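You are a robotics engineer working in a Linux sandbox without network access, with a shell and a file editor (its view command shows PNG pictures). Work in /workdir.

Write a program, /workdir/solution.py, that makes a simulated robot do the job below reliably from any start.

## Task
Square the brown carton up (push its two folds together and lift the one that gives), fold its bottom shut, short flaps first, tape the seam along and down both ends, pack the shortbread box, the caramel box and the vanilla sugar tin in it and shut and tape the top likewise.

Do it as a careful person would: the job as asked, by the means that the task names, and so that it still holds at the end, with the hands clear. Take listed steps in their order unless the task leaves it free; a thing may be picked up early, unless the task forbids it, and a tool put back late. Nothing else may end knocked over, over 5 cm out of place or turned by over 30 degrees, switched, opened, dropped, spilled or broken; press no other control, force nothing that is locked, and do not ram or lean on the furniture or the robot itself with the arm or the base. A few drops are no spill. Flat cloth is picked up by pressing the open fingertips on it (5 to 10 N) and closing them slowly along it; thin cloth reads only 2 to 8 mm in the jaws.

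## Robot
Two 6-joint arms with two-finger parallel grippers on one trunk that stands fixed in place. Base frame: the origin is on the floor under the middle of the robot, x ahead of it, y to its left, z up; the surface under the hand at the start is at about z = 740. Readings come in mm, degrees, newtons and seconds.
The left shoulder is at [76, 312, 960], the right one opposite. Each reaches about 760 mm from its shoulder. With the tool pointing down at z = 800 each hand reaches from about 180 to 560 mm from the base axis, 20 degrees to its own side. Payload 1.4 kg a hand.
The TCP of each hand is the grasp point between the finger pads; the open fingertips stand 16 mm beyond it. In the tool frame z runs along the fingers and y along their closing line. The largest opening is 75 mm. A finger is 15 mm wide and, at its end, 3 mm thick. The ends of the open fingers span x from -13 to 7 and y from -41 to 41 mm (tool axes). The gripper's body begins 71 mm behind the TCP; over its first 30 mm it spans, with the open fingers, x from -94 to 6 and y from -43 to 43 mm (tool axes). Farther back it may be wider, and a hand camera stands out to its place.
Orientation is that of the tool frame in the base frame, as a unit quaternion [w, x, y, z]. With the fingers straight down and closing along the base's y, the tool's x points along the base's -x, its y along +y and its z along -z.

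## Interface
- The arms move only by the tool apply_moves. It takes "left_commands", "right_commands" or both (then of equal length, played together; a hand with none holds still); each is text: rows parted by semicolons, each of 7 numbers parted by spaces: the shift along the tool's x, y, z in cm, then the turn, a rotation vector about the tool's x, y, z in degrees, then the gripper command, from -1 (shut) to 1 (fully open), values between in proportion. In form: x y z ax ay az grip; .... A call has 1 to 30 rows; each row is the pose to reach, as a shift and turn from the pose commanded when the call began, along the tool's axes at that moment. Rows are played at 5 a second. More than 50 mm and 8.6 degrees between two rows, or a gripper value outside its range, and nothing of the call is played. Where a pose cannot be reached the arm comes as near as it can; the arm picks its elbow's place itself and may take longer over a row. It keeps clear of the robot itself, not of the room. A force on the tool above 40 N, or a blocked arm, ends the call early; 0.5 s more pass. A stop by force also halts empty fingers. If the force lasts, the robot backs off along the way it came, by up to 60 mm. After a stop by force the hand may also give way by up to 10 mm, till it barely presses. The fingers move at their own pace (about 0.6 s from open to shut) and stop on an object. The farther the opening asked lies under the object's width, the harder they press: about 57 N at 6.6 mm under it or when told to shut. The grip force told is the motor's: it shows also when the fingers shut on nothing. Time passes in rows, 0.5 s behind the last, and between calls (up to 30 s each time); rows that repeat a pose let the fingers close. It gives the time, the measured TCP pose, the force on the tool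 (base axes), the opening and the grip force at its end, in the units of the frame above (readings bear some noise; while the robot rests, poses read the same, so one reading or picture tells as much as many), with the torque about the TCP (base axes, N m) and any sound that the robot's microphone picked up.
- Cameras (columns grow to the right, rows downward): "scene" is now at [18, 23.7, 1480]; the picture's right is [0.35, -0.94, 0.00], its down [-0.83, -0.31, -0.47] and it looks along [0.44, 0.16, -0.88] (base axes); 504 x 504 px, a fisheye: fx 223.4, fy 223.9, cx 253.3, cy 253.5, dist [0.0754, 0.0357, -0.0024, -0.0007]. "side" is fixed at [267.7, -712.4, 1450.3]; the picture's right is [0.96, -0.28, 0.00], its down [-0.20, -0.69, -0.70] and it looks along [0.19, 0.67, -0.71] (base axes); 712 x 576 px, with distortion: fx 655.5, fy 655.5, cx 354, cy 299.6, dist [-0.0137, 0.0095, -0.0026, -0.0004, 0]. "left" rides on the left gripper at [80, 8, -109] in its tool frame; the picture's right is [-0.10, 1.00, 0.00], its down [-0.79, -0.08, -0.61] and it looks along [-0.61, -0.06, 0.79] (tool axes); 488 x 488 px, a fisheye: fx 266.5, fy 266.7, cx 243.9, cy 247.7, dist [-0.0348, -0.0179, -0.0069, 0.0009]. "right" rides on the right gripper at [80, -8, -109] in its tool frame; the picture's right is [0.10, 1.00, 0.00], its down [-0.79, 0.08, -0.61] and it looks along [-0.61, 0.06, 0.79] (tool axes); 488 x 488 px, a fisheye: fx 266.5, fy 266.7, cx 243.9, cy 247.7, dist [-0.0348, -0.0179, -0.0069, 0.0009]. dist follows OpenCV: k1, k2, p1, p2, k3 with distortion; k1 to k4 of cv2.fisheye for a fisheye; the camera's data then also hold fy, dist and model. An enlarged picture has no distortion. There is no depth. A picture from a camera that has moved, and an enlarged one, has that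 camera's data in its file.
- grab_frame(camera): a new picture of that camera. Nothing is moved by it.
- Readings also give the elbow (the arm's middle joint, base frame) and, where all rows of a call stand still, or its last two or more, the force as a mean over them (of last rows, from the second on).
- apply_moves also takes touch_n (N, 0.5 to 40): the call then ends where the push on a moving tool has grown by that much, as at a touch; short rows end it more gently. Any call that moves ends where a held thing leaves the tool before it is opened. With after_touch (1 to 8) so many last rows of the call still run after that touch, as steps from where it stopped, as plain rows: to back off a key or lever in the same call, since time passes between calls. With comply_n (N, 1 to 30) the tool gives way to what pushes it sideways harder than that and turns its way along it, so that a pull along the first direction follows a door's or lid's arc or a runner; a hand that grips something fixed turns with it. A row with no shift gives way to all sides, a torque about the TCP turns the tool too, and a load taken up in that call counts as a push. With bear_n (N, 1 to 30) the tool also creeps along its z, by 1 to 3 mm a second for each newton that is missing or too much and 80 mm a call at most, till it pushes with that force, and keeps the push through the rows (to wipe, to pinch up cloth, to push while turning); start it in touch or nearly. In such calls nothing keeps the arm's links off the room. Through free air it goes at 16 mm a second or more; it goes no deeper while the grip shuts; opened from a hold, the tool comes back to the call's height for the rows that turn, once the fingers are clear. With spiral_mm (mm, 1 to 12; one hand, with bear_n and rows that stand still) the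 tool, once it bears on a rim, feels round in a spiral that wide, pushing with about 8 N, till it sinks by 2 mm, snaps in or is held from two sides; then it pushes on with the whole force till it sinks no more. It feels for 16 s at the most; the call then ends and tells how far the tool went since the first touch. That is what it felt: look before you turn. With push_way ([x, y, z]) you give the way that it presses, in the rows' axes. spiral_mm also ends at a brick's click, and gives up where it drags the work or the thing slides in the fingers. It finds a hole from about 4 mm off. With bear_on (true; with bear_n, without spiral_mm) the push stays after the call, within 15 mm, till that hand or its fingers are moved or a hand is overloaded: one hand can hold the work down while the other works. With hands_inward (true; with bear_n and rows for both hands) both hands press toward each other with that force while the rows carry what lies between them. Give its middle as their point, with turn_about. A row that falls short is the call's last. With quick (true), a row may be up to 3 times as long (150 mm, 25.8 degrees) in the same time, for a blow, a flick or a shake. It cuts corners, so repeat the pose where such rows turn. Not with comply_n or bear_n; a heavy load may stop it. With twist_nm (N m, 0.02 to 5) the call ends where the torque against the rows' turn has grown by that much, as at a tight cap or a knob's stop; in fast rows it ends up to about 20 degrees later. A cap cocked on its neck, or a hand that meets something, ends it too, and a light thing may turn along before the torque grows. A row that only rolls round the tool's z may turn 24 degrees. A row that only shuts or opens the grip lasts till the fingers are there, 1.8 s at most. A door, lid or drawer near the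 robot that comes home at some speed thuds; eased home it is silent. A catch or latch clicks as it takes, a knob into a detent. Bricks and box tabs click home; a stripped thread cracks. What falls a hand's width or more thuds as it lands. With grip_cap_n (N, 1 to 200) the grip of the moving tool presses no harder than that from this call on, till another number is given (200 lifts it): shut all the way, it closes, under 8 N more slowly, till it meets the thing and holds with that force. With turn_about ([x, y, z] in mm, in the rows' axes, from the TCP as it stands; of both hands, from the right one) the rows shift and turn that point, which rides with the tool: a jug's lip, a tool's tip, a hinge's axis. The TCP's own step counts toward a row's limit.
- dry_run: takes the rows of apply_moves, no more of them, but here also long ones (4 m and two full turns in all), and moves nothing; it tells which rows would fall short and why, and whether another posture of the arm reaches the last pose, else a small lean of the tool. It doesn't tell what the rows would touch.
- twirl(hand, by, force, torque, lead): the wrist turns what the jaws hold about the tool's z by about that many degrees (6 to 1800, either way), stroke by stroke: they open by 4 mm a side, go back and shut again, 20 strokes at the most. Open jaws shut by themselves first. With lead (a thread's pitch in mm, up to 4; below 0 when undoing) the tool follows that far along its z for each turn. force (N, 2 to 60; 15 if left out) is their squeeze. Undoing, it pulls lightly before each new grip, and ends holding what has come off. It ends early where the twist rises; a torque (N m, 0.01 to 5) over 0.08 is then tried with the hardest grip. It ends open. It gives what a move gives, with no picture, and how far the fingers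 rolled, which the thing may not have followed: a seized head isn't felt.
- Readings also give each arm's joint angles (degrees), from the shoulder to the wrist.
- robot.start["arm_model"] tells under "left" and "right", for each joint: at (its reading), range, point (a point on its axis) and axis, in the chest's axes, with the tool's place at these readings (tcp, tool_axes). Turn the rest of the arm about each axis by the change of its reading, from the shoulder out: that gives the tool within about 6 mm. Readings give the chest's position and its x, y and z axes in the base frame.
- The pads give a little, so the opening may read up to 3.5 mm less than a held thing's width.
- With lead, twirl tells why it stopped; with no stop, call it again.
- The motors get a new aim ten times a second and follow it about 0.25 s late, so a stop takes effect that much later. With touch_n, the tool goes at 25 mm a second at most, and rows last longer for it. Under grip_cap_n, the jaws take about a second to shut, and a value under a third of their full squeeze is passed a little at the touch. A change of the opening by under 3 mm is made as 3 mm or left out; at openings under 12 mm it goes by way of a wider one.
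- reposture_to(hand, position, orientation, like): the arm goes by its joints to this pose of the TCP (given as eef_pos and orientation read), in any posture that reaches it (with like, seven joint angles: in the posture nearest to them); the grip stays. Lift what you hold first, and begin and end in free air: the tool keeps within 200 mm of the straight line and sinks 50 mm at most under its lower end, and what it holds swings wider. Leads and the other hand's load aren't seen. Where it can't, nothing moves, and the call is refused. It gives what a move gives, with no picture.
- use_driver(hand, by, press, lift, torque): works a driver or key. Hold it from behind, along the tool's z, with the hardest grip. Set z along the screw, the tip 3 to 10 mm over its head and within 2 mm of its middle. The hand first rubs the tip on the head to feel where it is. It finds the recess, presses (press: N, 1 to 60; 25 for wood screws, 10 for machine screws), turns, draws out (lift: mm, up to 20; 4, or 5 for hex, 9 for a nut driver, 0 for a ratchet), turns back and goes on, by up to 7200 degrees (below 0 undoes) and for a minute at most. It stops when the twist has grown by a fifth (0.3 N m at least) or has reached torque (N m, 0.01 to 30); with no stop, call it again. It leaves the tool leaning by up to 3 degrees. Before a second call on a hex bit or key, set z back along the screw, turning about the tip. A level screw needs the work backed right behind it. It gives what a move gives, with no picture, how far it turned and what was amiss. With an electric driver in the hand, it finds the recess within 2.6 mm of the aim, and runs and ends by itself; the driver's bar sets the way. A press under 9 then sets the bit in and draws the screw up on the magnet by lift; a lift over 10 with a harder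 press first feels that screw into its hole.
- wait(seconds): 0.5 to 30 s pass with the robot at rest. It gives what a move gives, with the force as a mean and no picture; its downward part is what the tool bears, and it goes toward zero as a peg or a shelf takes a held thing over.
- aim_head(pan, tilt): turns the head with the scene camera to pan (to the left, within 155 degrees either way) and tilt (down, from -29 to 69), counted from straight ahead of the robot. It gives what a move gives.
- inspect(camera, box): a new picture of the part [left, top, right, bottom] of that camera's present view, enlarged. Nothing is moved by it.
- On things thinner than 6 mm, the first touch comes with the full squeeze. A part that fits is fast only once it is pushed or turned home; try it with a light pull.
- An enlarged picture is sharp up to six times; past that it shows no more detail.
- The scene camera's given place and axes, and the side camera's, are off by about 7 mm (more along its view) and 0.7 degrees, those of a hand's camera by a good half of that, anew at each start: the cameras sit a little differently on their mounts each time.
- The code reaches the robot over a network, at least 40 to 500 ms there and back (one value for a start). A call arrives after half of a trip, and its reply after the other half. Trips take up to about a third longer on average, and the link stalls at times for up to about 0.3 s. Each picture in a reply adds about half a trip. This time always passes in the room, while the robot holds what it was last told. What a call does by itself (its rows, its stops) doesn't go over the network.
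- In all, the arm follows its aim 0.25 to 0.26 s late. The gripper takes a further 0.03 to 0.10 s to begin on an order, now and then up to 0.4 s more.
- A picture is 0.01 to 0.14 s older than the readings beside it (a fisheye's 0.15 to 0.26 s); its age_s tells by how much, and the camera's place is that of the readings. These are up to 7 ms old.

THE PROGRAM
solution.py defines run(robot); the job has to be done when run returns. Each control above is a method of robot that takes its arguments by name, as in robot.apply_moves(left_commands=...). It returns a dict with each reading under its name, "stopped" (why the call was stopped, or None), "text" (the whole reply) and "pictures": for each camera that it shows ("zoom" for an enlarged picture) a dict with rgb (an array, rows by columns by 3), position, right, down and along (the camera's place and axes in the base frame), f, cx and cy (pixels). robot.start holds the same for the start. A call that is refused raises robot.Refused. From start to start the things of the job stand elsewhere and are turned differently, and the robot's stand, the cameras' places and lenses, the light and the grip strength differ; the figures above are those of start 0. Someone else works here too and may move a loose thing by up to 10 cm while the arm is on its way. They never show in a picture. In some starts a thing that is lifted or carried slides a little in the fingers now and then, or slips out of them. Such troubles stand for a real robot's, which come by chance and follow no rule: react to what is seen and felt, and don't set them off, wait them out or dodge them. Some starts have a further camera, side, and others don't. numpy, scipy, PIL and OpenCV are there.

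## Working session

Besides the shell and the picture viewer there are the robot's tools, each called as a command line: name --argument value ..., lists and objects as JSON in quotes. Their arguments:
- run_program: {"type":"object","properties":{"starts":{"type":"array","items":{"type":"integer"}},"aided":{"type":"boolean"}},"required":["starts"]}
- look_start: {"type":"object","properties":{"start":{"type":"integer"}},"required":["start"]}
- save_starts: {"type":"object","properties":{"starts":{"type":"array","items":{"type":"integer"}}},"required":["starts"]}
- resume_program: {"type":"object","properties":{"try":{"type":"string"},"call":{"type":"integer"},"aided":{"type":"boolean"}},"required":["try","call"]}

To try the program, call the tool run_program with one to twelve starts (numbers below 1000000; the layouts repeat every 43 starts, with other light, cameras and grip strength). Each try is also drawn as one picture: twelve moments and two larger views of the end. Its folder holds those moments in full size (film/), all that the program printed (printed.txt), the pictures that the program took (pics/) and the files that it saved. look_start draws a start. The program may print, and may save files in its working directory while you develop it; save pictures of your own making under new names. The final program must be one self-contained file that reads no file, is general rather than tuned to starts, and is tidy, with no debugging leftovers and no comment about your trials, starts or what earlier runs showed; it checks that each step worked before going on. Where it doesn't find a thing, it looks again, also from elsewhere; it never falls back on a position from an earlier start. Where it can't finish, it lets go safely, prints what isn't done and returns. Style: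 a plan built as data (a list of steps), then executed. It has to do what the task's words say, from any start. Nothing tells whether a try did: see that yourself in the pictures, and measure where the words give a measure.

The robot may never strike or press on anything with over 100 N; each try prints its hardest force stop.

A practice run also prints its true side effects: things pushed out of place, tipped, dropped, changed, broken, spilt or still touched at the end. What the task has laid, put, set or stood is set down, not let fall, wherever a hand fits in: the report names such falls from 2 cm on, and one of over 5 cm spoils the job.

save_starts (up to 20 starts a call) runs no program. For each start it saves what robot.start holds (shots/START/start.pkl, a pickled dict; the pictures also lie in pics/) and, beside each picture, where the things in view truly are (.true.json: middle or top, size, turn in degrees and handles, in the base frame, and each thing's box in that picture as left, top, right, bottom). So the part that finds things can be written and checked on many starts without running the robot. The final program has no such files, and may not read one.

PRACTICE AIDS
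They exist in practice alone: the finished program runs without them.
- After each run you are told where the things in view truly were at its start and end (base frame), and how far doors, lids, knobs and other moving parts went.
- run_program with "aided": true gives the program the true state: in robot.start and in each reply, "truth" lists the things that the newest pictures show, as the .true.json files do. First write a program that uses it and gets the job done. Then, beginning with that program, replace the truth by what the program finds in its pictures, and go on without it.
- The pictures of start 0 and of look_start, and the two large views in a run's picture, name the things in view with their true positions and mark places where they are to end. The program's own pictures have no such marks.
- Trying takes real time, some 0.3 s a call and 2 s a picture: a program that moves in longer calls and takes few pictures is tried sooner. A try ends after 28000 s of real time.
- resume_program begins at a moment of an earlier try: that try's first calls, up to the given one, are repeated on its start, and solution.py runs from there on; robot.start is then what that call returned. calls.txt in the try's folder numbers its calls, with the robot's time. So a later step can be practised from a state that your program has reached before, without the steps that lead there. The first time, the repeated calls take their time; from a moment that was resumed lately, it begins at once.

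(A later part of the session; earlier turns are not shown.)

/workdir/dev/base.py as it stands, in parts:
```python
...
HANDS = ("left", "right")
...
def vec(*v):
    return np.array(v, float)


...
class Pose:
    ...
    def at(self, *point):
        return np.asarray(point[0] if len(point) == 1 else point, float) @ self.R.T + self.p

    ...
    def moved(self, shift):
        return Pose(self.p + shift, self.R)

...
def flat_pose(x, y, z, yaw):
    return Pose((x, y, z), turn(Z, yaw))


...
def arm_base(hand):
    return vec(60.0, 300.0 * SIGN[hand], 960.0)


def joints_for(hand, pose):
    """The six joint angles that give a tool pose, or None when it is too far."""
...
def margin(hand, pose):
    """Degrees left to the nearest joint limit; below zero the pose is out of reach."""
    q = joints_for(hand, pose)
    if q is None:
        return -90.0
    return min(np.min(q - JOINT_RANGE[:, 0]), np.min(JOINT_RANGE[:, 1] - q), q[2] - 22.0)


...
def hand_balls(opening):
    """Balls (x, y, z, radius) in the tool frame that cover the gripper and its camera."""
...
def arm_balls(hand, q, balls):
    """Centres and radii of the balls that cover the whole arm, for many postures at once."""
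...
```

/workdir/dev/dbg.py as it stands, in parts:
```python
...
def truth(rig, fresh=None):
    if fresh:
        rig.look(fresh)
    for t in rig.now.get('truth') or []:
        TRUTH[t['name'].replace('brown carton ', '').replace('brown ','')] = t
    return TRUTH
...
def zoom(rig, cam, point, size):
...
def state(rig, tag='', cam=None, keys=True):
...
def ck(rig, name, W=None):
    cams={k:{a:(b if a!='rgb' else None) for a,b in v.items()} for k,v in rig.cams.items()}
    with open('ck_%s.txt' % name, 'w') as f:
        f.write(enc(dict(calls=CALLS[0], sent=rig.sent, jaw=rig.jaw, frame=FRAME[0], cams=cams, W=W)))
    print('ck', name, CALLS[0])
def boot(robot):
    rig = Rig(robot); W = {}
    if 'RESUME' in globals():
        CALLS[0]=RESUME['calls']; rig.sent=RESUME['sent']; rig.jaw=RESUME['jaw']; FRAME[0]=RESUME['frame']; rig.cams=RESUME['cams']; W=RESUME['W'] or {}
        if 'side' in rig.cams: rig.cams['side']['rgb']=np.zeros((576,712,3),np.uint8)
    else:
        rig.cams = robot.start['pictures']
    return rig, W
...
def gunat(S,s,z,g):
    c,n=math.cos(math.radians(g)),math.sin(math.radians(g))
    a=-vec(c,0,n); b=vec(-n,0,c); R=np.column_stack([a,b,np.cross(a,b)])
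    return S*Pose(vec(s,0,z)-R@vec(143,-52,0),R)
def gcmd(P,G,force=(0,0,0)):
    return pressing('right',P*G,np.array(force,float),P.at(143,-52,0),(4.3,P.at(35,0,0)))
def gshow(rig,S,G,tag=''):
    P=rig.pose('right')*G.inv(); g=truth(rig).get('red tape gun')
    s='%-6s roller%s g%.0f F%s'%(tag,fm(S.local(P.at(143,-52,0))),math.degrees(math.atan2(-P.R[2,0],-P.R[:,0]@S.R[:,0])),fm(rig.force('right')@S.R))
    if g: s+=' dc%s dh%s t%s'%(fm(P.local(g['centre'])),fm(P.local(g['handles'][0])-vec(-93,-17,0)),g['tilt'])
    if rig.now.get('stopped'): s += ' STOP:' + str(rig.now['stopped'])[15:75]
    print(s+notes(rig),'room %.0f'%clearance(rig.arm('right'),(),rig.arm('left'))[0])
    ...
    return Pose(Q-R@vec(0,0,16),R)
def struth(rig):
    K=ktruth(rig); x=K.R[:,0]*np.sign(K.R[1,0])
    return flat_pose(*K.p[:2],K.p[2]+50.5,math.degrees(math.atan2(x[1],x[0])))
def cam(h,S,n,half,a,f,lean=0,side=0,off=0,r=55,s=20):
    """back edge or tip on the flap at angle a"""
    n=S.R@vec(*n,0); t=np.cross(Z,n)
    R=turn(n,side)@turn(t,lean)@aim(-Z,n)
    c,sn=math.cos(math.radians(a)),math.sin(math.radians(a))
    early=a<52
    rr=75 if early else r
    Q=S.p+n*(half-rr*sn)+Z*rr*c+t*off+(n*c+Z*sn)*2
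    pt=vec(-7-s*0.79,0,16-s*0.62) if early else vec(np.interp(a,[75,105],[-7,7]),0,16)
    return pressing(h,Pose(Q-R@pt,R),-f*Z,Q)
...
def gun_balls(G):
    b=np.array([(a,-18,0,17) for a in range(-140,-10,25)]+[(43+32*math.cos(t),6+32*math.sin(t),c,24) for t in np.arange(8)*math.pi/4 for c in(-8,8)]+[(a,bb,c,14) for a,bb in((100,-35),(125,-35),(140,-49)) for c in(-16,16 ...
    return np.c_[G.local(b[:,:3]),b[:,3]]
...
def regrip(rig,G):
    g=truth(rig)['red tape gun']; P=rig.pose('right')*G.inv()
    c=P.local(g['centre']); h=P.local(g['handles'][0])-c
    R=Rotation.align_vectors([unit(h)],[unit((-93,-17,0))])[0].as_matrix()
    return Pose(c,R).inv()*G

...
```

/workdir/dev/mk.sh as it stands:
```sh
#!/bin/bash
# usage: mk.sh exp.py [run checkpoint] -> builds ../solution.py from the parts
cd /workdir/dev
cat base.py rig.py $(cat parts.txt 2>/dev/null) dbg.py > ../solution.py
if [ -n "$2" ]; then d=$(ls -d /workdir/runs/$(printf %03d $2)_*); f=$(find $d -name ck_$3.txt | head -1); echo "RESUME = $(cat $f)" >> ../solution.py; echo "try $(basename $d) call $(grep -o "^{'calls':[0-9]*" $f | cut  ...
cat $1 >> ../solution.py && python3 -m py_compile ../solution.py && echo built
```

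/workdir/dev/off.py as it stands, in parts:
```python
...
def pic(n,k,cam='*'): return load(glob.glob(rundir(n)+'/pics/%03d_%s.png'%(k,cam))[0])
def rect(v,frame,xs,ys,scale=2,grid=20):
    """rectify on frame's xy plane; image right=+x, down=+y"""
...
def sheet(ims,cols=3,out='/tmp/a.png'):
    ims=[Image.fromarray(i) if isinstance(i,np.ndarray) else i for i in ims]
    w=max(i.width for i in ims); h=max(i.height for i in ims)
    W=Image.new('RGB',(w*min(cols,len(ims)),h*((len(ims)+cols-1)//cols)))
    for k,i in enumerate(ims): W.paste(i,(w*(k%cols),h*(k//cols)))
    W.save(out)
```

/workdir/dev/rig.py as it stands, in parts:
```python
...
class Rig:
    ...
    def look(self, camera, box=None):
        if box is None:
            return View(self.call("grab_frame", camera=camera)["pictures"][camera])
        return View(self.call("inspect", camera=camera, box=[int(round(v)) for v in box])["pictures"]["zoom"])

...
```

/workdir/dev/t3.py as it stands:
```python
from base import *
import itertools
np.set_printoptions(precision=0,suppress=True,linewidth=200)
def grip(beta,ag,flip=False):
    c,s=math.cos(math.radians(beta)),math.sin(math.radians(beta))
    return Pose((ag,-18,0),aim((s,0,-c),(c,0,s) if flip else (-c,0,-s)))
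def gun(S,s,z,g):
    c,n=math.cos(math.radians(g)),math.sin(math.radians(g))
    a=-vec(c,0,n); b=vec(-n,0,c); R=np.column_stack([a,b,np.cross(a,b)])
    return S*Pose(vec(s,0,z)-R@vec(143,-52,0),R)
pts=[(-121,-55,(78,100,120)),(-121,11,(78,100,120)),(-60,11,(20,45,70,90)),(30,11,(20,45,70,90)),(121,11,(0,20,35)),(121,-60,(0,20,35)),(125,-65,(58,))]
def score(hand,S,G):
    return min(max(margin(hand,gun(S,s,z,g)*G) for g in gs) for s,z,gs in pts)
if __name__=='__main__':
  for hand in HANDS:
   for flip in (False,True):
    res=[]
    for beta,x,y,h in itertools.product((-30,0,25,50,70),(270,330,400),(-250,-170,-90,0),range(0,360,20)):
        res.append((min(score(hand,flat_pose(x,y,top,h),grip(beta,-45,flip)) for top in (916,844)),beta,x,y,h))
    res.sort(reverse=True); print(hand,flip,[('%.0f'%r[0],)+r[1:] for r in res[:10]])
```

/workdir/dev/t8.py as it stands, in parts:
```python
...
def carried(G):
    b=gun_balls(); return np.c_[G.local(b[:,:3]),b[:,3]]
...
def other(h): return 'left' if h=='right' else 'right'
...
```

resume_program --try "046_start14" --call 145 --aided true

```text
start 14: the program ran to its end; ended at 366 s after 20 calls; force stops 0; side effects: parcel gun is still touched; picture: runs/047_start14/film.png
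truly, at the start (base frame, mm): brown carton middle [395.0, -8.0, 742.0], turned -102.0 degrees; shortbread box middle [574.0, 362.0, 769.0], turned 119.0 degrees; brown carton inside top [352.0, 1.0, 818.0], turned -102.0 degrees; caramel box middle [483.0, 309.0, 766.0], turned 123.0 degrees; vanilla sugar tin middle [387.0, 264.0, 768.0], turned 127.0 degrees; brown carton back bottom flap middle [277.0, -137.0, 751.0], turned to 0.0 degrees (shut 90.0, open 0.0); brown carton front bottom flap middle [308.0, 10.0, 742.0], turned to 0.0 degrees (shut 90.0, open 0.0); brown carton left bottom flap middle [320.0, 44.0, 748.0], turned to 0.0 degrees (shut 90.0, open 0.0); brown carton back wall middle [364.0, -155.0, 751.0], turned to 178.0 degrees (shut 90.0, open 0.0); brown carton left wall middle [403.0, 26.0, 748.0], turned to 2.0 degrees (shut 90.0, open 0.0); brown carton back top flap middle [451.0, -173.0, 751.0], turned to 0.0 degrees (shut 90.0, open 0.0); sweets board middle [483.0, 309.0, 744.0], turned 123.0 degrees; brown carton front top flap middle [482.0, -27.0, 742.0], turned to 0.0 degrees (shut 90.0, open 0.0); brown carton left top flap middle [486.0, 8.0, 748.0], turned to 0.0 degrees (shut 90.0, open 0.0); red tape gun middle [395.0, -393.0, 778.0], turned 1.0 degrees; tape board middle [407.0, -396.0, 744.0], turned -94.0 degrees
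truly, at the end (base frame, mm): brown carton middle [297.0, -180.0, 866.0], turned -67.0 degrees; shortbread box middle [574.0, 362.0, 769.0], turned 119.0 degrees; brown carton inside top [368.0, -151.0, 911.0], turned -67.0 degrees; caramel box middle [483.0, 309.0, 766.0], turned 123.0 degrees; vanilla sugar tin middle [387.0, 264.0, 768.0], turned 127.0 degrees; red tape gun middle [292.0, 52.0, 1099.0], turned -69.0 degrees; sweets board middle [483.0, 309.0, 744.0], turned 123.0 degrees; brown carton left wall middle [327.0, -51.0, 866.0], turned to 87.4 degrees (shut 90.0, open 0.0); brown carton left top flap middle [327.0, -51.0, 782.0], turned to 0.0 degrees (shut 90.0, open 0.0); brown carton left bottom flap middle [340.0, -86.0, 913.0], turned to 89.9 degrees (shut 90.0, open 0.0); brown carton front bottom flap middle [333.0, -166.0, 917.0], turned to 90.0 degrees (shut 90.0, open 0.0); brown carton back bottom flap middle [406.0, -142.0, 917.0], turned to 90.2 degrees (shut 90.0, open 0.0); brown carton back wall middle [442.0, -127.0, 866.0], turned to 92.6 degrees (shut 90.0, open 0.0); brown carton back top flap middle [442.0, -127.0, 778.0], turned to 0.1 degrees (shut 90.0, open 0.0); brown carton right bottom flap middle [399.0, -221.0, 913.0], turned to 89.9 degrees (shut 90.0, open 0.0); brown carton front top flap middle [298.0, -180.0, 778.0], turned to 0.9 degrees (shut 90.0, open 0.0)
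truly, parts that move: brown carton back bottom flap turns from 90 (shut) to 0 (open) degrees: 0 at the start, 0 to 90.3 on the way, 90.2 at the end; brown carton front bottom flap turns from 90 (shut) to 0 (open) degrees: 0 at the start, 0 to 90.1 on the way, 90 at the end; brown carton left bottom flap turns from 90 (shut) to 0 (open) degrees: 0 at the start, 0 to 90.1 on the way, 89.9 at the end; brown carton back wall turns from 90 (shut) to 0 (open) degrees: 178 at the start, 92.6 to 178 on the way, 92.6 at the end; brown carton left wall turns from 90 (shut) to 0 (open) degrees: 2 at the start, 2 to 87.4 on the way, 87.4 at the end; brown carton back top flap turns from 90 (shut) to 0 (open) degrees: 0 at the start, -0.3 to 0.1 on the way, 0.1 at the end; brown carton front top flap turns from 90 (shut) to 0 (open) degrees: 0 at the start, 0 to 1.3 on the way, 0.9 at the end; brown carton left top flap turns from 90 (shut) to 0 (open) degrees: 0 at the start, 0 to 0 on the way, 0 at the end
[373.1 198.7 849.4 | x 0.77 0.38 -0.52 | z 0.36 -0.92 -0.14] 12.275136310193474
       roller(102 -5 12) g31 F(-1 -1 -1) dc(-0 -0 -0) dh(-0 -0 -0) t89 room -2
112,17 roller(114 1 12) g35 F(-1 0 -4) dc(-2 0 0) dh(-3 0 1) t88 room -0
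128,5  roller(126 1 6) g32 F(-1 -1 -5) dc(-1 1 -1) dh(-2 0 -0) t88 room -7
126,-10 roller(126 1 -7) g32 F(1 0 -3) dc(-2 2 -2) dh(-2 1 0) t89 room -7
 <> c(5 76 -50) y-69 t90 bb=90 fb=90 lb=90 rb=90 lw=87 
118,-20 roller(120 2 -20) g32 F(1 1 -4) dc(-2 0 -0) dh(-3 -0 2) t89 room -5
 <> c(-2 76 -50) y-69 t90 bb=90 fb=90 lb=90 rb=90 lw=87 
116,-55 roller(119 2 -52) g33 F(0 0 -4) dc(-2 1 0) dh(-3 1 2) t89 room -5
 <> c(-4 77 -50) y-69 t90 bb=90 fb=90 lb=90 rb=90 lw=87 
ck down 155
120,-58 roller(120 1 -58) g42 F(1 0 -4) dc(1 3 -0) dh(-1 3 1) t89 room 5
120,-58 roller(123 0 -57) g52 F(2 -1 -3) dc(1 5 0) dh(1 4 1) t89 room 20
120,-58 roller(126 -2 -57) g63 F(-0 1 -4) dc(3 8 1) dh(2 7 1) t90 room 44
120,-58 roller(130 -5 -51) g73 F(2 -1 -3) dc(5 9 1) dh(3 10 1) t90 room 67
 <> c(-29 77 -50) y-67 t90 bb=90 fb=90 lb=90 rb=90 lw=87 
150,-70 roller(149 1 -70) g72 F(-3 0 -5) dc(4 12 -0) dh(4 13 -0) t89 room 53
170,30 roller(171 1 30) g61 F(-2 1 -6) dc(2 7 -0) dh(1 7 0) t90 room 16
 <> c(-29 77 -50) y-67 t90 bb=90 fb=90 lb=90 rb=90 lw=87 
ck cut 165
```

```bash
cd /workdir/dev; Z=1 ./sheet.py last : 3 500
```

```text
/workdir/runs/047_start14 4 (1500, 1000)
```

View /tmp/a.png

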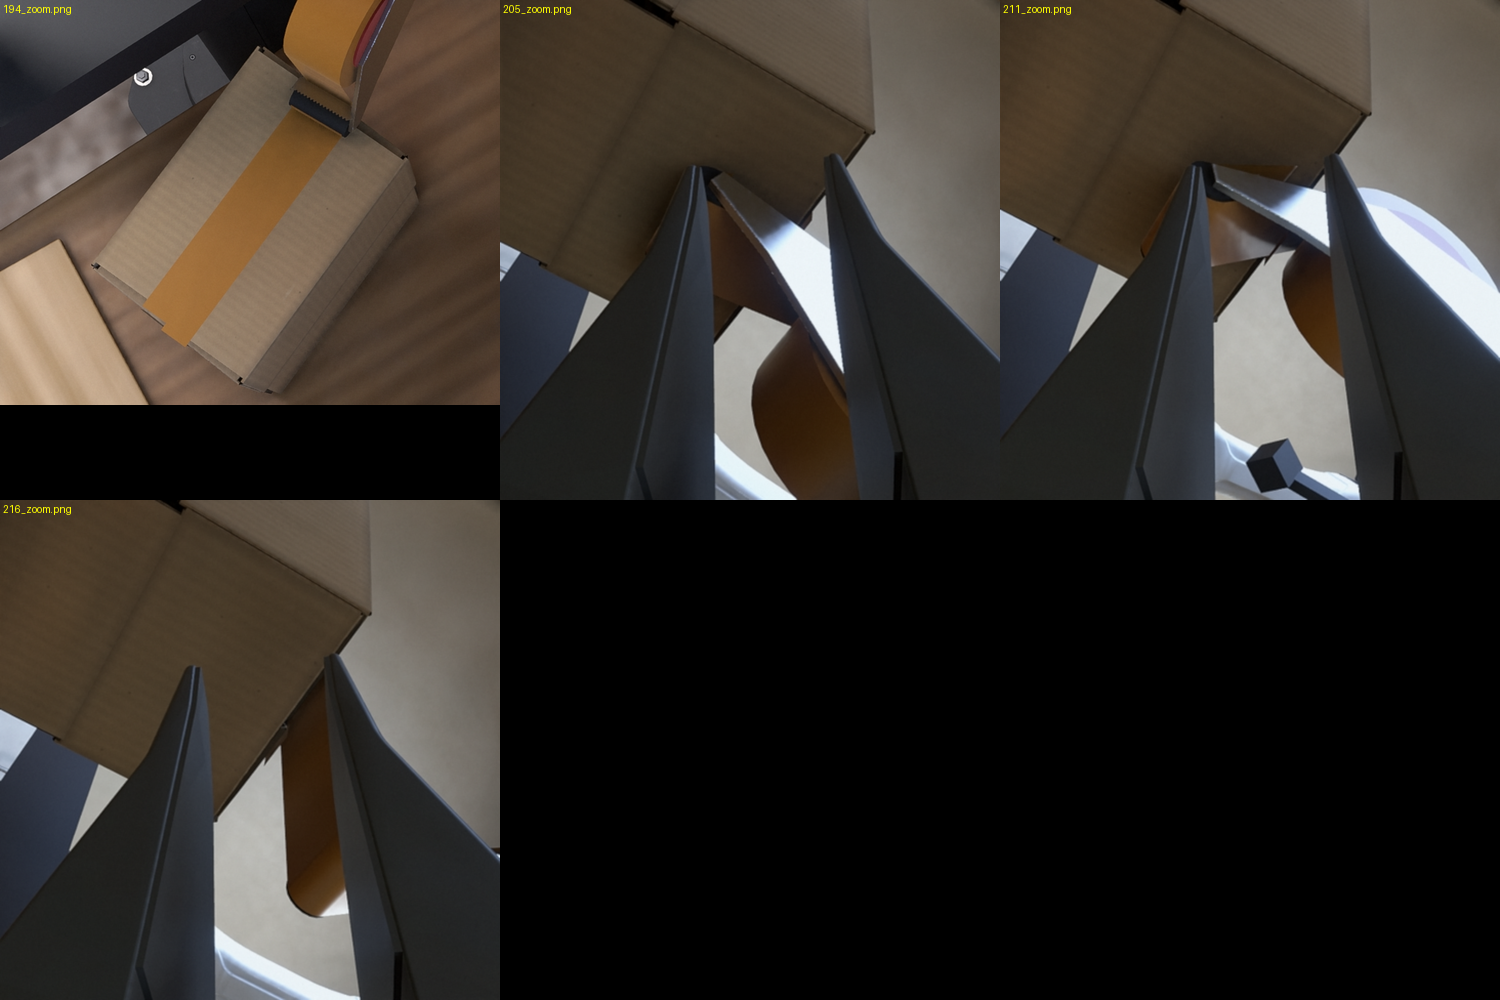

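```bash
cd /workdir/dev; cat > e.py <<'EOF'
def run(robot):
    rig,W=boot(robot); S,G=W['S'],W['G']; rig.carried['right']=gun_balls(G); e=S.R[:,0]
    rig.look('scene')
    def go(s,z,g,fz=0,fx=0,**k):
        rig.go('right',gcmd(gunat(S,s,z,g),G,-fz*Z+fx*e),**k); gshow(rig,S,G,'%d,%d'%(s,z))
    for g in (90,100,110,118,126,134,142,150):
        go(-55,16,g,4,0,step=5)
        if 'snap' in rig.now['text']: break
    zoom(rig,'side',S.at(-80,0,0),200); state(rig)
    go(-55,50,g); go(-55,60,90)
    zoom(rig,'side',S.at(-80,0,0),200); state(rig)
EOF
./mk.sh e.py 46 solo
```

```text
try 046_start14 call 140
built
```

resume_program --try "046_start14" --call 140 --aided true

```text
start 14: the program ran to its end; ended at 338 s after 12 calls; force stops 0; side effects: parcel gun is still touched; picture: runs/048_start14/film.png
truly, at the start (base frame, mm): brown carton middle [395.0, -8.0, 742.0], turned -102.0 degrees; shortbread box middle [574.0, 362.0, 769.0], turned 119.0 degrees; brown carton inside top [352.0, 1.0, 818.0], turned -102.0 degrees; caramel box middle [483.0, 309.0, 766.0], turned 123.0 degrees; vanilla sugar tin middle [387.0, 264.0, 768.0], turned 127.0 degrees; brown carton back bottom flap middle [277.0, -137.0, 751.0], turned to 0.0 degrees (shut 90.0, open 0.0); brown carton front bottom flap middle [308.0, 10.0, 742.0], turned to 0.0 degrees (shut 90.0, open 0.0); brown carton left bottom flap middle [320.0, 44.0, 748.0], turned to 0.0 degrees (shut 90.0, open 0.0); brown carton back wall middle [364.0, -155.0, 751.0], turned to 178.0 degrees (shut 90.0, open 0.0); brown carton left wall middle [403.0, 26.0, 748.0], turned to 2.0 degrees (shut 90.0, open 0.0); brown carton back top flap middle [451.0, -173.0, 751.0], turned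 to 0.0 degrees (shut 90.0, open 0.0); sweets board middle [483.0, 309.0, 744.0], turned 123.0 degrees; brown carton front top flap middle [482.0, -27.0, 742.0], turned to 0.0 degrees (shut 90.0, open 0.0); brown carton left top flap middle [486.0, 8.0, 748.0], turned to 0.0 degrees (shut 90.0, open 0.0); red tape gun middle [395.0, -393.0, 778.0], turned 1.0 degrees; tape board middle [407.0, -396.0, 744.0], turned -94.0 degrees
truly, at the end (base frame, mm): brown carton middle [287.0, -148.0, 866.0], turned -69.0 degrees; shortbread box middle [574.0, 362.0, 769.0], turned 119.0 degrees; brown carton inside top [359.0, -121.0, 911.0], turned -69.0 degrees; caramel box middle [483.0, 309.0, 766.0], turned 123.0 degrees; vanilla sugar tin middle [387.0, 264.0, 768.0], turned 127.0 degrees; red tape gun middle [396.0, -230.0, 1113.0], turned -88.0 degrees; brown carton right bottom flap middle [387.0, -192.0, 913.0], turned to 90.0 degrees (shut 90.0, open 0.0); brown carton back bottom flap middle [397.0, -113.0, 917.0], turned to 90.2 degrees (shut 90.0, open 0.0); brown carton front bottom flap middle [323.0, -134.0, 917.0], turned to 90.2 degrees (shut 90.0, open 0.0); sweets board middle [483.0, 309.0, 744.0], turned 123.0 degrees; brown carton right wall middle [399.0, -229.0, 866.0], turned to 87.4 degrees (shut 90.0, open 0.0); brown carton left bottom flap middle [333.0, -55.0, 913.0], turned to 89.9 degrees (shut 90.0, open 0.0); brown carton back wall middle [433.0, -100.0, 866.0], turned to 92.6 degrees (shut 90.0, open 0.0); brown carton left wall middle [321.0, -19.0, 866.0], turned to 87.4 degrees (shut 90.0, open 0.0); brown carton right top flap middle [399.0, -228.0, 782.0], turned to 1.4 degrees (shut 90.0, open 0.0); brown carton back top flap middle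 [433.0, -100.0, 778.0], turned to 0.8 degrees (shut 90.0, open 0.0)
truly, parts that move: brown carton back bottom flap turns from 90 (shut) to 0 (open) degrees: 0 at the start, 0 to 90.3 on the way, 90.2 at the end; brown carton front bottom flap turns from 90 (shut) to 0 (open) degrees: 0 at the start, 0 to 90.2 on the way, 90.2 at the end; brown carton left bottom flap turns from 90 (shut) to 0 (open) degrees: 0 at the start, 0 to 90.1 on the way, 89.9 at the end; brown carton back wall turns from 90 (shut) to 0 (open) degrees: 178 at the start, 92.6 to 178 on the way, 92.6 at the end; brown carton left wall turns from 90 (shut) to 0 (open) degrees: 2 at the start, 2 to 87.4 on the way, 87.4 at the end; brown carton back top flap turns from 90 (shut) to 0 (open) degrees: 0 at the start, -0.3 to 0.8 on the way, 0.8 at the end; brown carton front top flap turns from 90 (shut) to 0 (open) degrees: 0 at the start, 0 to 1.3 on the way, 0.9 at the end; brown carton left top flap turns from 90 (shut) to 0 (open) degrees: 0 at the start, 0 to 0 on the way, 0 at the end
-55,16 roller(-59 -1 20) g89 F(0 1 -0) dc(5 1 5) dh(6 -3 4) t90 room 176
-55,16 roller(-59 -0 19) g99 F(-1 -1 2) dc(4 3 3) dh(4 1 3) t90 room 176
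-55,16 roller(-57 -0 17) g109 F(1 1 -1) dc(2 3 1) dh(1 3 2) t90 room 176
-55,16 roller(-56 1 16) g118 F(1 -0 -0) dc(1 4 -0) dh(-0 4 1) t90 room 176
-55,16 roller(-55 2 14) g126 F(2 3 -0) dc(-2 5 -2) dh(-3 7 1) t90 room 176
-55,16 roller(-54 2 14) g134 F(0 -1 -0) dc(-4 7 -4) dh(-5 8 -1) t90 room 166
-55,16 roller(-54 3 15) g142 F(1 1 0) dc(-8 7 -5) dh(-8 8 -1) t90 [heard: snap] room 153
 <> c(4 75 -50) y-69 t90 bb=90 fb=90 lb=90 rb=90 rt=1 
-55,50 roller(-54 1 48) g143 F(0 -1 -5) dc(-7 9 -5) dh(-8 11 -1) t90 room 176
-55,60 roller(-57 -4 61) g90 F(0 -1 -5) dc(7 2 5) dh(7 -3 3) t89 room 176
 <> c(4 75 -50) y-69 t90 bb=90 fb=90 lb=90 rb=90 rt=1 lw=87
```

```bash
cd /workdir/dev; Z=1 ./sheet.py last : 3 500
```

```text
/workdir/runs/048_start14 2 (1000, 405)
```

View /tmp/a.png

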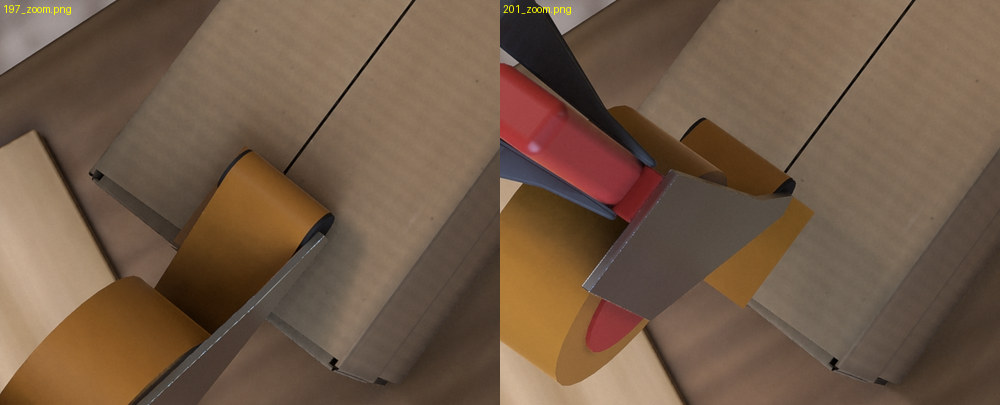

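```bash
cd /workdir/dev; cat > t.py <<'EOF'
from off import *
S=flat_pose(359.5,-123.5,921,111)
sheet([rect(pic(48,k),S,(-140,0),(-80,80),3,10) for k in (197,201)]+[rect(pic(46,192),S,(-140,140),(-80,80),3,10)],3)
EOF
python3 t.py; cat > e.py <<'EOF'
def run(robot):
    rig,W=boot(robot); S,G=W['S'],W['G']; rig.carried['right']=gun_balls(G); e=S.R[:,0]
    rig.look('scene'); S=struth(rig); rig.boxes['carton']=(S.moved(-80*Z),vec(112,79,95)); W['S']=S
    def go(s,z,g,fz=0,fx=0,**k):
        rig.go('right',gcmd(gunat(S,s,z,g),G,-fz*Z+fx*e),**k); gshow(rig,S,G,'%d,%d'%(s,z))
    go(140,-42,45,step=5)
    for g in (60,70,78,86,94,102):
        G=regrip(rig,G)
        go(141,-40,g,step=5)
        if 'snap' in rig.now['text']: break
    W['G']=G
    state(rig); zoom(rig,'left',S.at(110,0,-30),220)
    go(190,-30,g-20); go(200,60,70); go(-100,120,90)
    zoom(rig,'left',S.at(110,0,-30),220); zoom(rig,'side',S.at(100,0,0),200); state(rig)
    ck(rig,'cut',W)
EOF
./mk.sh e.py 47 down
```

```text
try 047_start14 call 155
built
```

View /tmp/a.png

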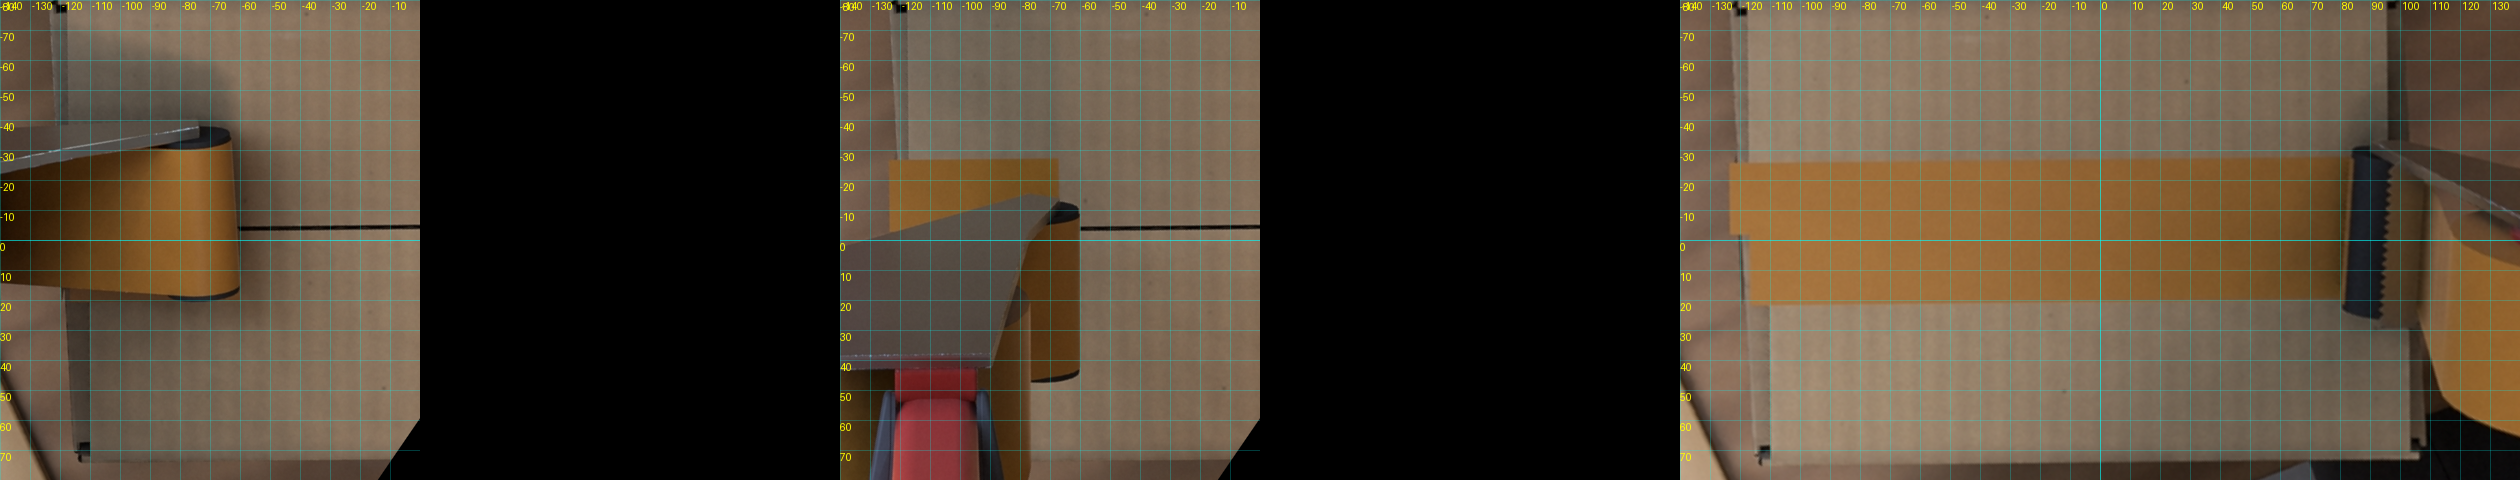

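resume_program --try "047_start14" --call 155 --aided true

```text
start 14: the program crashed; ended at 352 s after 1 calls; force stops 0; side effects: parcel gun is still touched; picture: runs/049_start14/film.png
truly, at the start (base frame, mm): brown carton middle [395.0, -8.0, 742.0], turned -102.0 degrees; shortbread box middle [574.0, 362.0, 769.0], turned 119.0 degrees; brown carton inside top [352.0, 1.0, 818.0], turned -102.0 degrees; caramel box middle [483.0, 309.0, 766.0], turned 123.0 degrees; vanilla sugar tin middle [387.0, 264.0, 768.0], turned 127.0 degrees; brown carton back bottom flap middle [277.0, -137.0, 751.0], turned to 0.0 degrees (shut 90.0, open 0.0); brown carton front bottom flap middle [308.0, 10.0, 742.0], turned to 0.0 degrees (shut 90.0, open 0.0); brown carton left bottom flap middle [320.0, 44.0, 748.0], turned to 0.0 degrees (shut 90.0, open 0.0); brown carton back wall middle [364.0, -155.0, 751.0], turned to 178.0 degrees (shut 90.0, open 0.0); brown carton left wall middle [403.0, 26.0, 748.0], turned to 2.0 degrees (shut 90.0, open 0.0); brown carton back top flap middle [451.0, -173.0, 751.0], turned to 0.0 degrees (shut 90.0, open 0.0); sweets board middle [483.0, 309.0, 744.0], turned 123.0 degrees; brown carton front top flap middle [482.0, -27.0, 742.0], turned to 0.0 degrees (shut 90.0, open 0.0); brown carton left top flap middle [486.0, 8.0, 748.0], turned to 0.0 degrees (shut 90.0, open 0.0); red tape gun middle [395.0, -393.0, 778.0], turned 1.0 degrees; tape board middle [407.0, -396.0, 744.0], turned -94.0 degrees
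truly, at the end (base frame, mm): brown carton middle [288.0, -156.0, 866.0], turned -69.0 degrees; shortbread box middle [574.0, 362.0, 769.0], turned 119.0 degrees; brown carton inside top [360.0, -128.0, 911.0], turned -69.0 degrees; caramel box middle [483.0, 309.0, 766.0], turned 123.0 degrees; vanilla sugar tin middle [387.0, 264.0, 768.0], turned 127.0 degrees; red tape gun middle [282.0, 72.0, 987.0], turned -68.0 degrees; sweets board middle [483.0, 309.0, 744.0], turned 123.0 degrees; brown carton left wall middle [320.0, -27.0, 866.0], turned to 87.4 degrees (shut 90.0, open 0.0); brown carton left bottom flap middle [332.0, -63.0, 913.0], turned to 90.0 degrees (shut 90.0, open 0.0); brown carton left top flap middle [320.0, -27.0, 782.0], turned to 0.0 degrees (shut 90.0, open 0.0); brown carton front bottom flap middle [324.0, -142.0, 917.0], turned to 90.0 degrees (shut 90.0, open 0.0); brown carton back bottom flap middle [398.0, -120.0, 917.0], turned to 90.3 degrees (shut 90.0, open 0.0); brown carton back wall middle [433.0, -106.0, 866.0], turned to 92.6 degrees (shut 90.0, open 0.0); brown carton back top flap middle [433.0, -106.0, 778.0], turned to 0.1 degrees (shut 90.0, open 0.0); brown carton right bottom flap middle [389.0, -199.0, 913.0], turned to 90.0 degrees (shut 90.0, open 0.0); brown carton front top flap middle [289.0, -156.0, 778.0], turned to 0.9 degrees (shut 90.0, open 0.0)
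truly, parts that move: brown carton back bottom flap turns from 90 (shut) to 0 (open) degrees: 0 at the start, 0 to 90.3 on the way, 90.3 at the end; brown carton front bottom flap turns from 90 (shut) to 0 (open) degrees: 0 at the start, 0 to 90.1 on the way, 90 at the end; brown carton left bottom flap turns from 90 (shut) to 0 (open) degrees: 0 at the start, 0 to 90 on the way, 90 at the end; brown carton back wall turns from 90 (shut) to 0 (open) degrees: 178 at the start, 92.6 to 178 on the way, 92.6 at the end; brown carton left wall turns from 90 (shut) to 0 (open) degrees: 2 at the start, 2 to 87.4 on the way, 87.4 at the end; brown carton back top flap turns from 90 (shut) to 0 (open) degrees: 0 at the start, 0 to 0.1 on the way, 0.1 at the end; brown carton front top flap turns from 90 (shut) to 0 (open) degrees: 0 at the start, 0 to 0.9 on the way, 0.9 at the end; brown carton left top flap turns from 90 (shut) to 0 (open) degrees: 0 at the start, 0 to 0 on the way, 0 at the end
Traceback (most recent call last):
  File "solution.py", line 606, in run
    rig.look('scene'); S=struth(rig); rig.boxes['carton']=(S.moved(-80*Z),vec(112,79,95)); W['S']=S
                         ~~~~~~^^^^^
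  File "solution.py", line 542, in struth
    K=ktruth(rig); x=K.R[:,0]*np.sign(K.R[1,0])
  File "solution.py", line 526, in ktruth
    c=(l+r)/2; x=unit(l-r); y=b-c if b is not None else c-f; y=unit(y-x*(x@y))
       ~^~
TypeError: unsupported operand type(s) for +: 'float' and 'NoneType'
```

```bash
cd /workdir/dev; python3 - <<'EOF'
s=open('dbg.py').read()
old=s[s.index("def struth"):s.index("def cam(")]
new='''def struth(rig):
    T=truth(rig); g=lambda n:vec(*T[n]['centre'])
    if 'left wall' in T and 'right wall' in T: c=(g('left wall')+g('right wall'))/2
    elif 'carton' in T and 'back wall' in T: c=(g('carton')+g('back wall'))/2
    else: c=vec(*g('inside')[:2],g('carton')[2])
    return flat_pose(*c[:2],c[2]+50.5,T['carton']['yaw']%180)
'''
open('dbg.py','w').write(s.replace(old,new))
EOF
./mk.sh e.py 47 down
```

```text
try 047_start14 call 155
built
```

resume_program --try "047_start14" --call 155 --aided true

```text
start 14: the program ran to its end; ended at 375 s after 16 calls; force stops 0; side effects: parcel gun is still touched; picture: runs/050_start14/film.png
truly, at the start (base frame, mm): brown carton middle [395.0, -8.0, 742.0], turned -102.0 degrees; shortbread box middle [574.0, 362.0, 769.0], turned 119.0 degrees; brown carton inside top [352.0, 1.0, 818.0], turned -102.0 degrees; caramel box middle [483.0, 309.0, 766.0], turned 123.0 degrees; vanilla sugar tin middle [387.0, 264.0, 768.0], turned 127.0 degrees; brown carton back bottom flap middle [277.0, -137.0, 751.0], turned to 0.0 degrees (shut 90.0, open 0.0); brown carton front bottom flap middle [308.0, 10.0, 742.0], turned to 0.0 degrees (shut 90.0, open 0.0); brown carton left bottom flap middle [320.0, 44.0, 748.0], turned to 0.0 degrees (shut 90.0, open 0.0); brown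 carton back wall middle [364.0, -155.0, 751.0], turned to 178.0 degrees (shut 90.0, open 0.0); brown carton left wall middle [403.0, 26.0, 748.0], turned to 2.0 degrees (shut 90.0, open 0.0); brown carton back top flap middle [451.0, -173.0, 751.0], turned to 0.0 degrees (shut 90.0, open 0.0); sweets board middle [483.0, 309.0, 744.0], turned 123.0 degrees; brown carton front top flap middle [482.0, -27.0, 742.0], turned to 0.0 degrees (shut 90.0, open 0.0); brown carton left top flap middle [486.0, 8.0, 748.0], turned to 0.0 degrees (shut 90.0, open 0.0); red tape gun middle [395.0, -393.0, 778.0], turned 1.0 degrees; tape board middle [407.0, -396.0, 744.0], turned -94.0 degrees
truly, at the end (base frame, mm): brown carton middle [288.0, -157.0, 866.0], turned -68.0 degrees; shortbread box middle [574.0, 362.0, 769.0], turned 119.0 degrees; brown carton inside top [360.0, -129.0, 911.0], turned -68.0 degrees; caramel box middle [483.0, 309.0, 766.0], turned 123.0 degrees; vanilla sugar tin middle [387.0, 264.0, 768.0], turned 127.0 degrees; red tape gun middle [413.0, -261.0, 1177.0], turned 126.0 degrees; sweets board middle [483.0, 309.0, 744.0], turned 123.0 degrees; brown carton left wall middle [320.0, -28.0, 866.0], turned to 87.4 degrees (shut 90.0, open 0.0); brown carton left top flap middle [320.0, -28.0, 782.0], turned to 0.0 degrees (shut 90.0, open 0.0); brown carton left bottom flap middle [333.0, -64.0, 913.0], turned to 89.9 degrees (shut 90.0, open 0.0); brown carton right bottom flap middle [389.0, -200.0, 913.0], turned to 89.9 degrees (shut 90.0, open 0.0); brown carton back wall middle [434.0, -107.0, 866.0], turned to 92.6 degrees (shut 90.0, open 0.0); brown carton back bottom flap middle [398.0, -121.0, 917.0], turned to 90.2 degrees (shut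 90.0, open 0.0); brown carton back top flap middle [434.0, -107.0, 778.0], turned to 0.1 degrees (shut 90.0, open 0.0); brown carton front bottom flap middle [324.0, -143.0, 917.0], turned to 90.0 degrees (shut 90.0, open 0.0); brown carton right wall middle [402.0, -236.0, 866.0], turned to 87.4 degrees (shut 90.0, open 0.0)
truly, parts that move: brown carton back bottom flap turns from 90 (shut) to 0 (open) degrees: 0 at the start, 0 to 90.3 on the way, 90.2 at the end; brown carton front bottom flap turns from 90 (shut) to 0 (open) degrees: 0 at the start, 0 to 90 on the way, 90 at the end; brown carton left bottom flap turns from 90 (shut) to 0 (open) degrees: 0 at the start, 0 to 90 on the way, 89.9 at the end; brown carton back wall turns from 90 (shut) to 0 (open) degrees: 178 at the start, 92.6 to 178 on the way, 92.6 at the end; brown carton left wall turns from 90 (shut) to 0 (open) degrees: 2 at the start, 2 to 87.4 on the way, 87.4 at the end; brown carton back top flap turns from 90 (shut) to 0 (open) degrees: 0 at the start, 0 to 0.1 on the way, 0.1 at the end; brown carton front top flap turns from 90 (shut) to 0 (open) degrees: 0 at the start, 0 to 0.9 on the way, 0.9 at the end; brown carton left top flap turns from 90 (shut) to 0 (open) degrees: 0 at the start, 0 to 0 on the way, 0 at the end
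140,-42 roller(139 2 -43) g45 F(0 -1 -4) dc(0 3 0) dh(-0 3 2) t89 room 4
141,-40 roller(142 0 -38) g60 F(1 -1 -4) dc(2 4 -0) dh(1 4 -1) t89 room 29
141,-40 roller(142 -1 -39) g70 F(2 0 -4) dc(1 3 1) dh(0 3 1) t89 room 52
141,-40 roller(143 -1 -38) g78 F(2 -0 -3) dc(2 1 1) dh(1 3 -1) t89 room 71
141,-40 roller(148 -4 -32) g87 F(0 -1 -2) dc(1 2 0) dh(-0 2 -0) t90 room 92
141,-40 roller(153 -8 -25) g96 F(0 0 -4) dc(1 3 0) dh(0 2 0) t91 room 118
141,-40 roller(153 -9 -19) g104 F(2 -2 -2) dc(0 3 -0) dh(-1 4 -1) t92 room 147
 <> c(-5 77 -50) y-68 t90 bb=90 fb=90 lb=90 rb=90 lw=87 
190,-30 roller(190 2 -30) g82 F(-1 1 -6) dc(-2 -2 -2) dh(-2 -3 -1) t91 room 50
200,60 roller(200 1 60) g70 F(-2 1 -6) dc(-4 -7 -3) dh(-4 -9 -0) t90 [heard: snap] room 18
-100,120 roller(-104 -1 118) g89 F(-0 1 -5) dc(1 -14 -2) dh(-0 -5 -3) t89 room 176
 <> c(-5 77 -50) y-68 t90 bb=90 fb=90 lb=90 rb=90 lw=87 
ck cut 171
```

```bash
cd /workdir/dev; Z=1 ./sheet.py last : 3 500
```

```text
/workdir/runs/050_start14 4 (1500, 1000)
```

View /tmp/a.png

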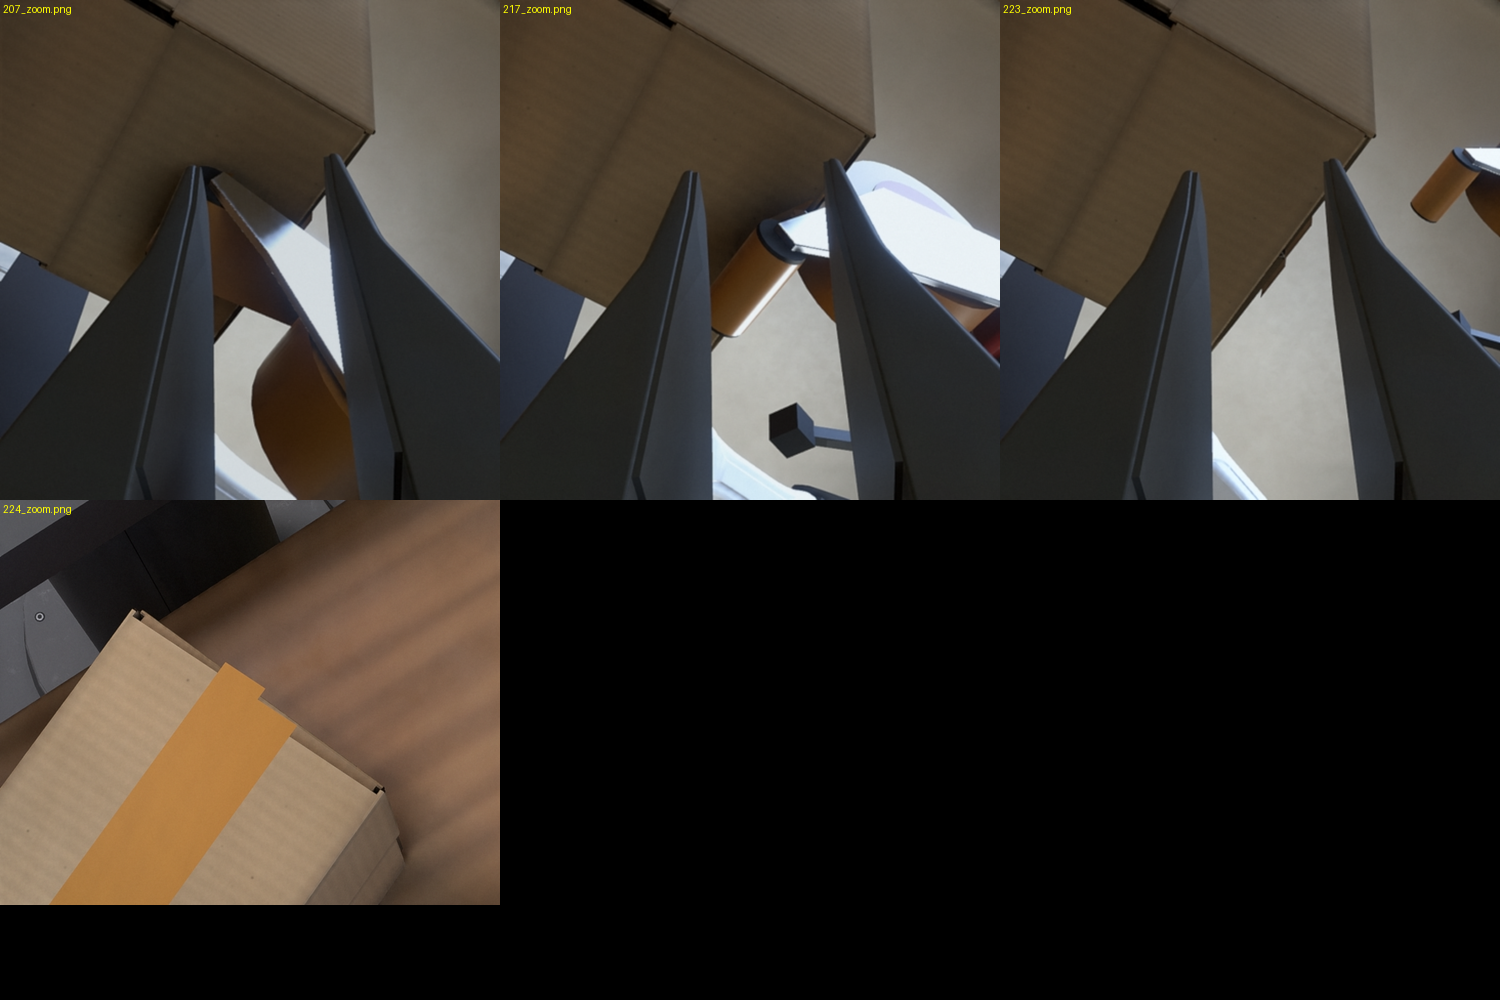

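```bash
cd /workdir/dev; nproc; cat > t10.py <<'EOF'
from base import *
from t3 import grip,gun
from t8 import carried,other
import itertools,pickle
from multiprocessing import Pool
P1=[(-122,-55,(102,115,130)),(-122,11,(90,105,120)),(-60,16,(60,80,100)),(30,16,(30,50,70)),(115,16,(25,40)),(122,-55,(25,40)),(122,-55,(57,))]
def ev(a):
    hand,beta,flip,x,y,h=a; G=grip(beta,-48 if flip else -80,flip); balls=np.vstack([hand_balls(22),carried(G)]); out=[]
    for top in (916,844):
        S=flat_pose(x,y,top,h)
        for s,z,gs in P1:
            m,g=max((margin(hand,gun(S,s,z,g)*G),g) for g in gs)
            if m<4: return None
            c,r=arm_balls(hand,joints_for(hand,gun(S,s,z,g)*G),balls)
            tr=(np.linalg.norm(c[...,:2],axis=-1)-45-r).min(); lb=(np.linalg.norm(c[...,:2]-arm_base(other(hand))[:2],axis=-1)-60-r).min()
            if min(tr,lb)<15: return None
            out.append((m,g))
    return a,min(o[0] for o in out),[o[1] for o in out]
if __name__=='__main__':
    A=list(itertools.product(HANDS,(-30,-15,0,15,30,45),(True,False),(330,380,430,480),range(-240,201,55),range(0,360,15)))
    R=[r for r in Pool().map(ev,A,200) if r]; pickle.dump(R,open('/tmp/R.pkl','wb')); print(len(A),len(R))
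    for hand in HANDS:
      for flip in (True,False):
        for h in range(0,360,15):
            k=sorted([r for r in R if r[0][0]==hand and r[0][5]==h and r[0][2]==flip],key=lambda r:-r[1])
            if k: print(hand,flip,h,len(k),[(round(r[1]),r[0][1],r[0][3],r[0][4]) for r in k[:5]])
EOF
time python3 t10.py
```

```text
2
20736 366
left True 0 1 [(9, 0, 330, -75)]
left True 15 4 [(18, 0, 380, -75), (16, 0, 380, -130), (13, 0, 380, -20), (11, 0, 330, -20)]
left True 30 19 [(33, 15, 380, -130), (29, 0, 430, -130), (28, 0, 380, -130), (28, 0, 430, -185), (24, 0, 430, -75)]
left True 45 40 [(44, 15, 430, -130), (41, 0, 480, -185), (39, 15, 380, -75), (38, 0, 480, -130), (38, 15, 430, -75)]
left True 60 56 [(44, 15, 480, -20), (42, 15, 430, -20), (40, 15, 430, -75), (37, 15, 480, -75), (37, 15, 480, 35)]
left True 75 54 [(41, 15, 480, 90), (37, 15, 480, 35), (36, 30, 380, 35), (35, 15, 480, 145), (33, 15, 430, 90)]
left True 90 31 [(36, 15, 480, 200), (34, 30, 480, 145), (33, 30, 430, 145), (31, 30, 480, 200), (31, 15, 480, 145)]
left True 105 11 [(27, 30, 430, 200), (22, 30, 380, 200), (19, 15, 480, 200), (19, 30, 330, 200), (16, 30, 480, 200)]
right True 75 8 [(16, 15, 480, -240), (13, 0, 480, -240), (12, 15, 430, -240), (10, 0, 480, -185), (9, 15, 380, -240)]
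right True 90 25 [(24, 15, 480, -240), (21, 15, 480, -185), (19, 15, 430, -240), (19, 0, 480, -240), (18, 30, 430, -240)]
right True 105 38 [(34, 15, 480, -240), (30, 15, 480, -185), (27, 15, 480, -130), (27, 15, 430, -240), (27, 30, 480, -240)]
right True 120 38 [(38, 15, 480, -130), (35, 15, 480, -75), (35, 15, 480, -185), (35, 30, 480, -240), (33, 15, 480, -20)]
right True 135 26 [(44, 15, 480, 35), (43, 15, 480, 90), (43, 15, 480, -20), (40, 0, 480, 145), (36, 15, 480, -75)]
right True 150 12 [(30, 15, 480, -20), (28, 15, 480, 35), (28, 0, 480, 145), (23, 0, 480, 200), (21, 15, 480, -75)]
right True 165 3 [(15, 0, 430, 145), (11, 15, 430, -20), (7, 0, 430, 90)]
real	0m6.747s
user	0m12.962s
sys	0m0.082s
```

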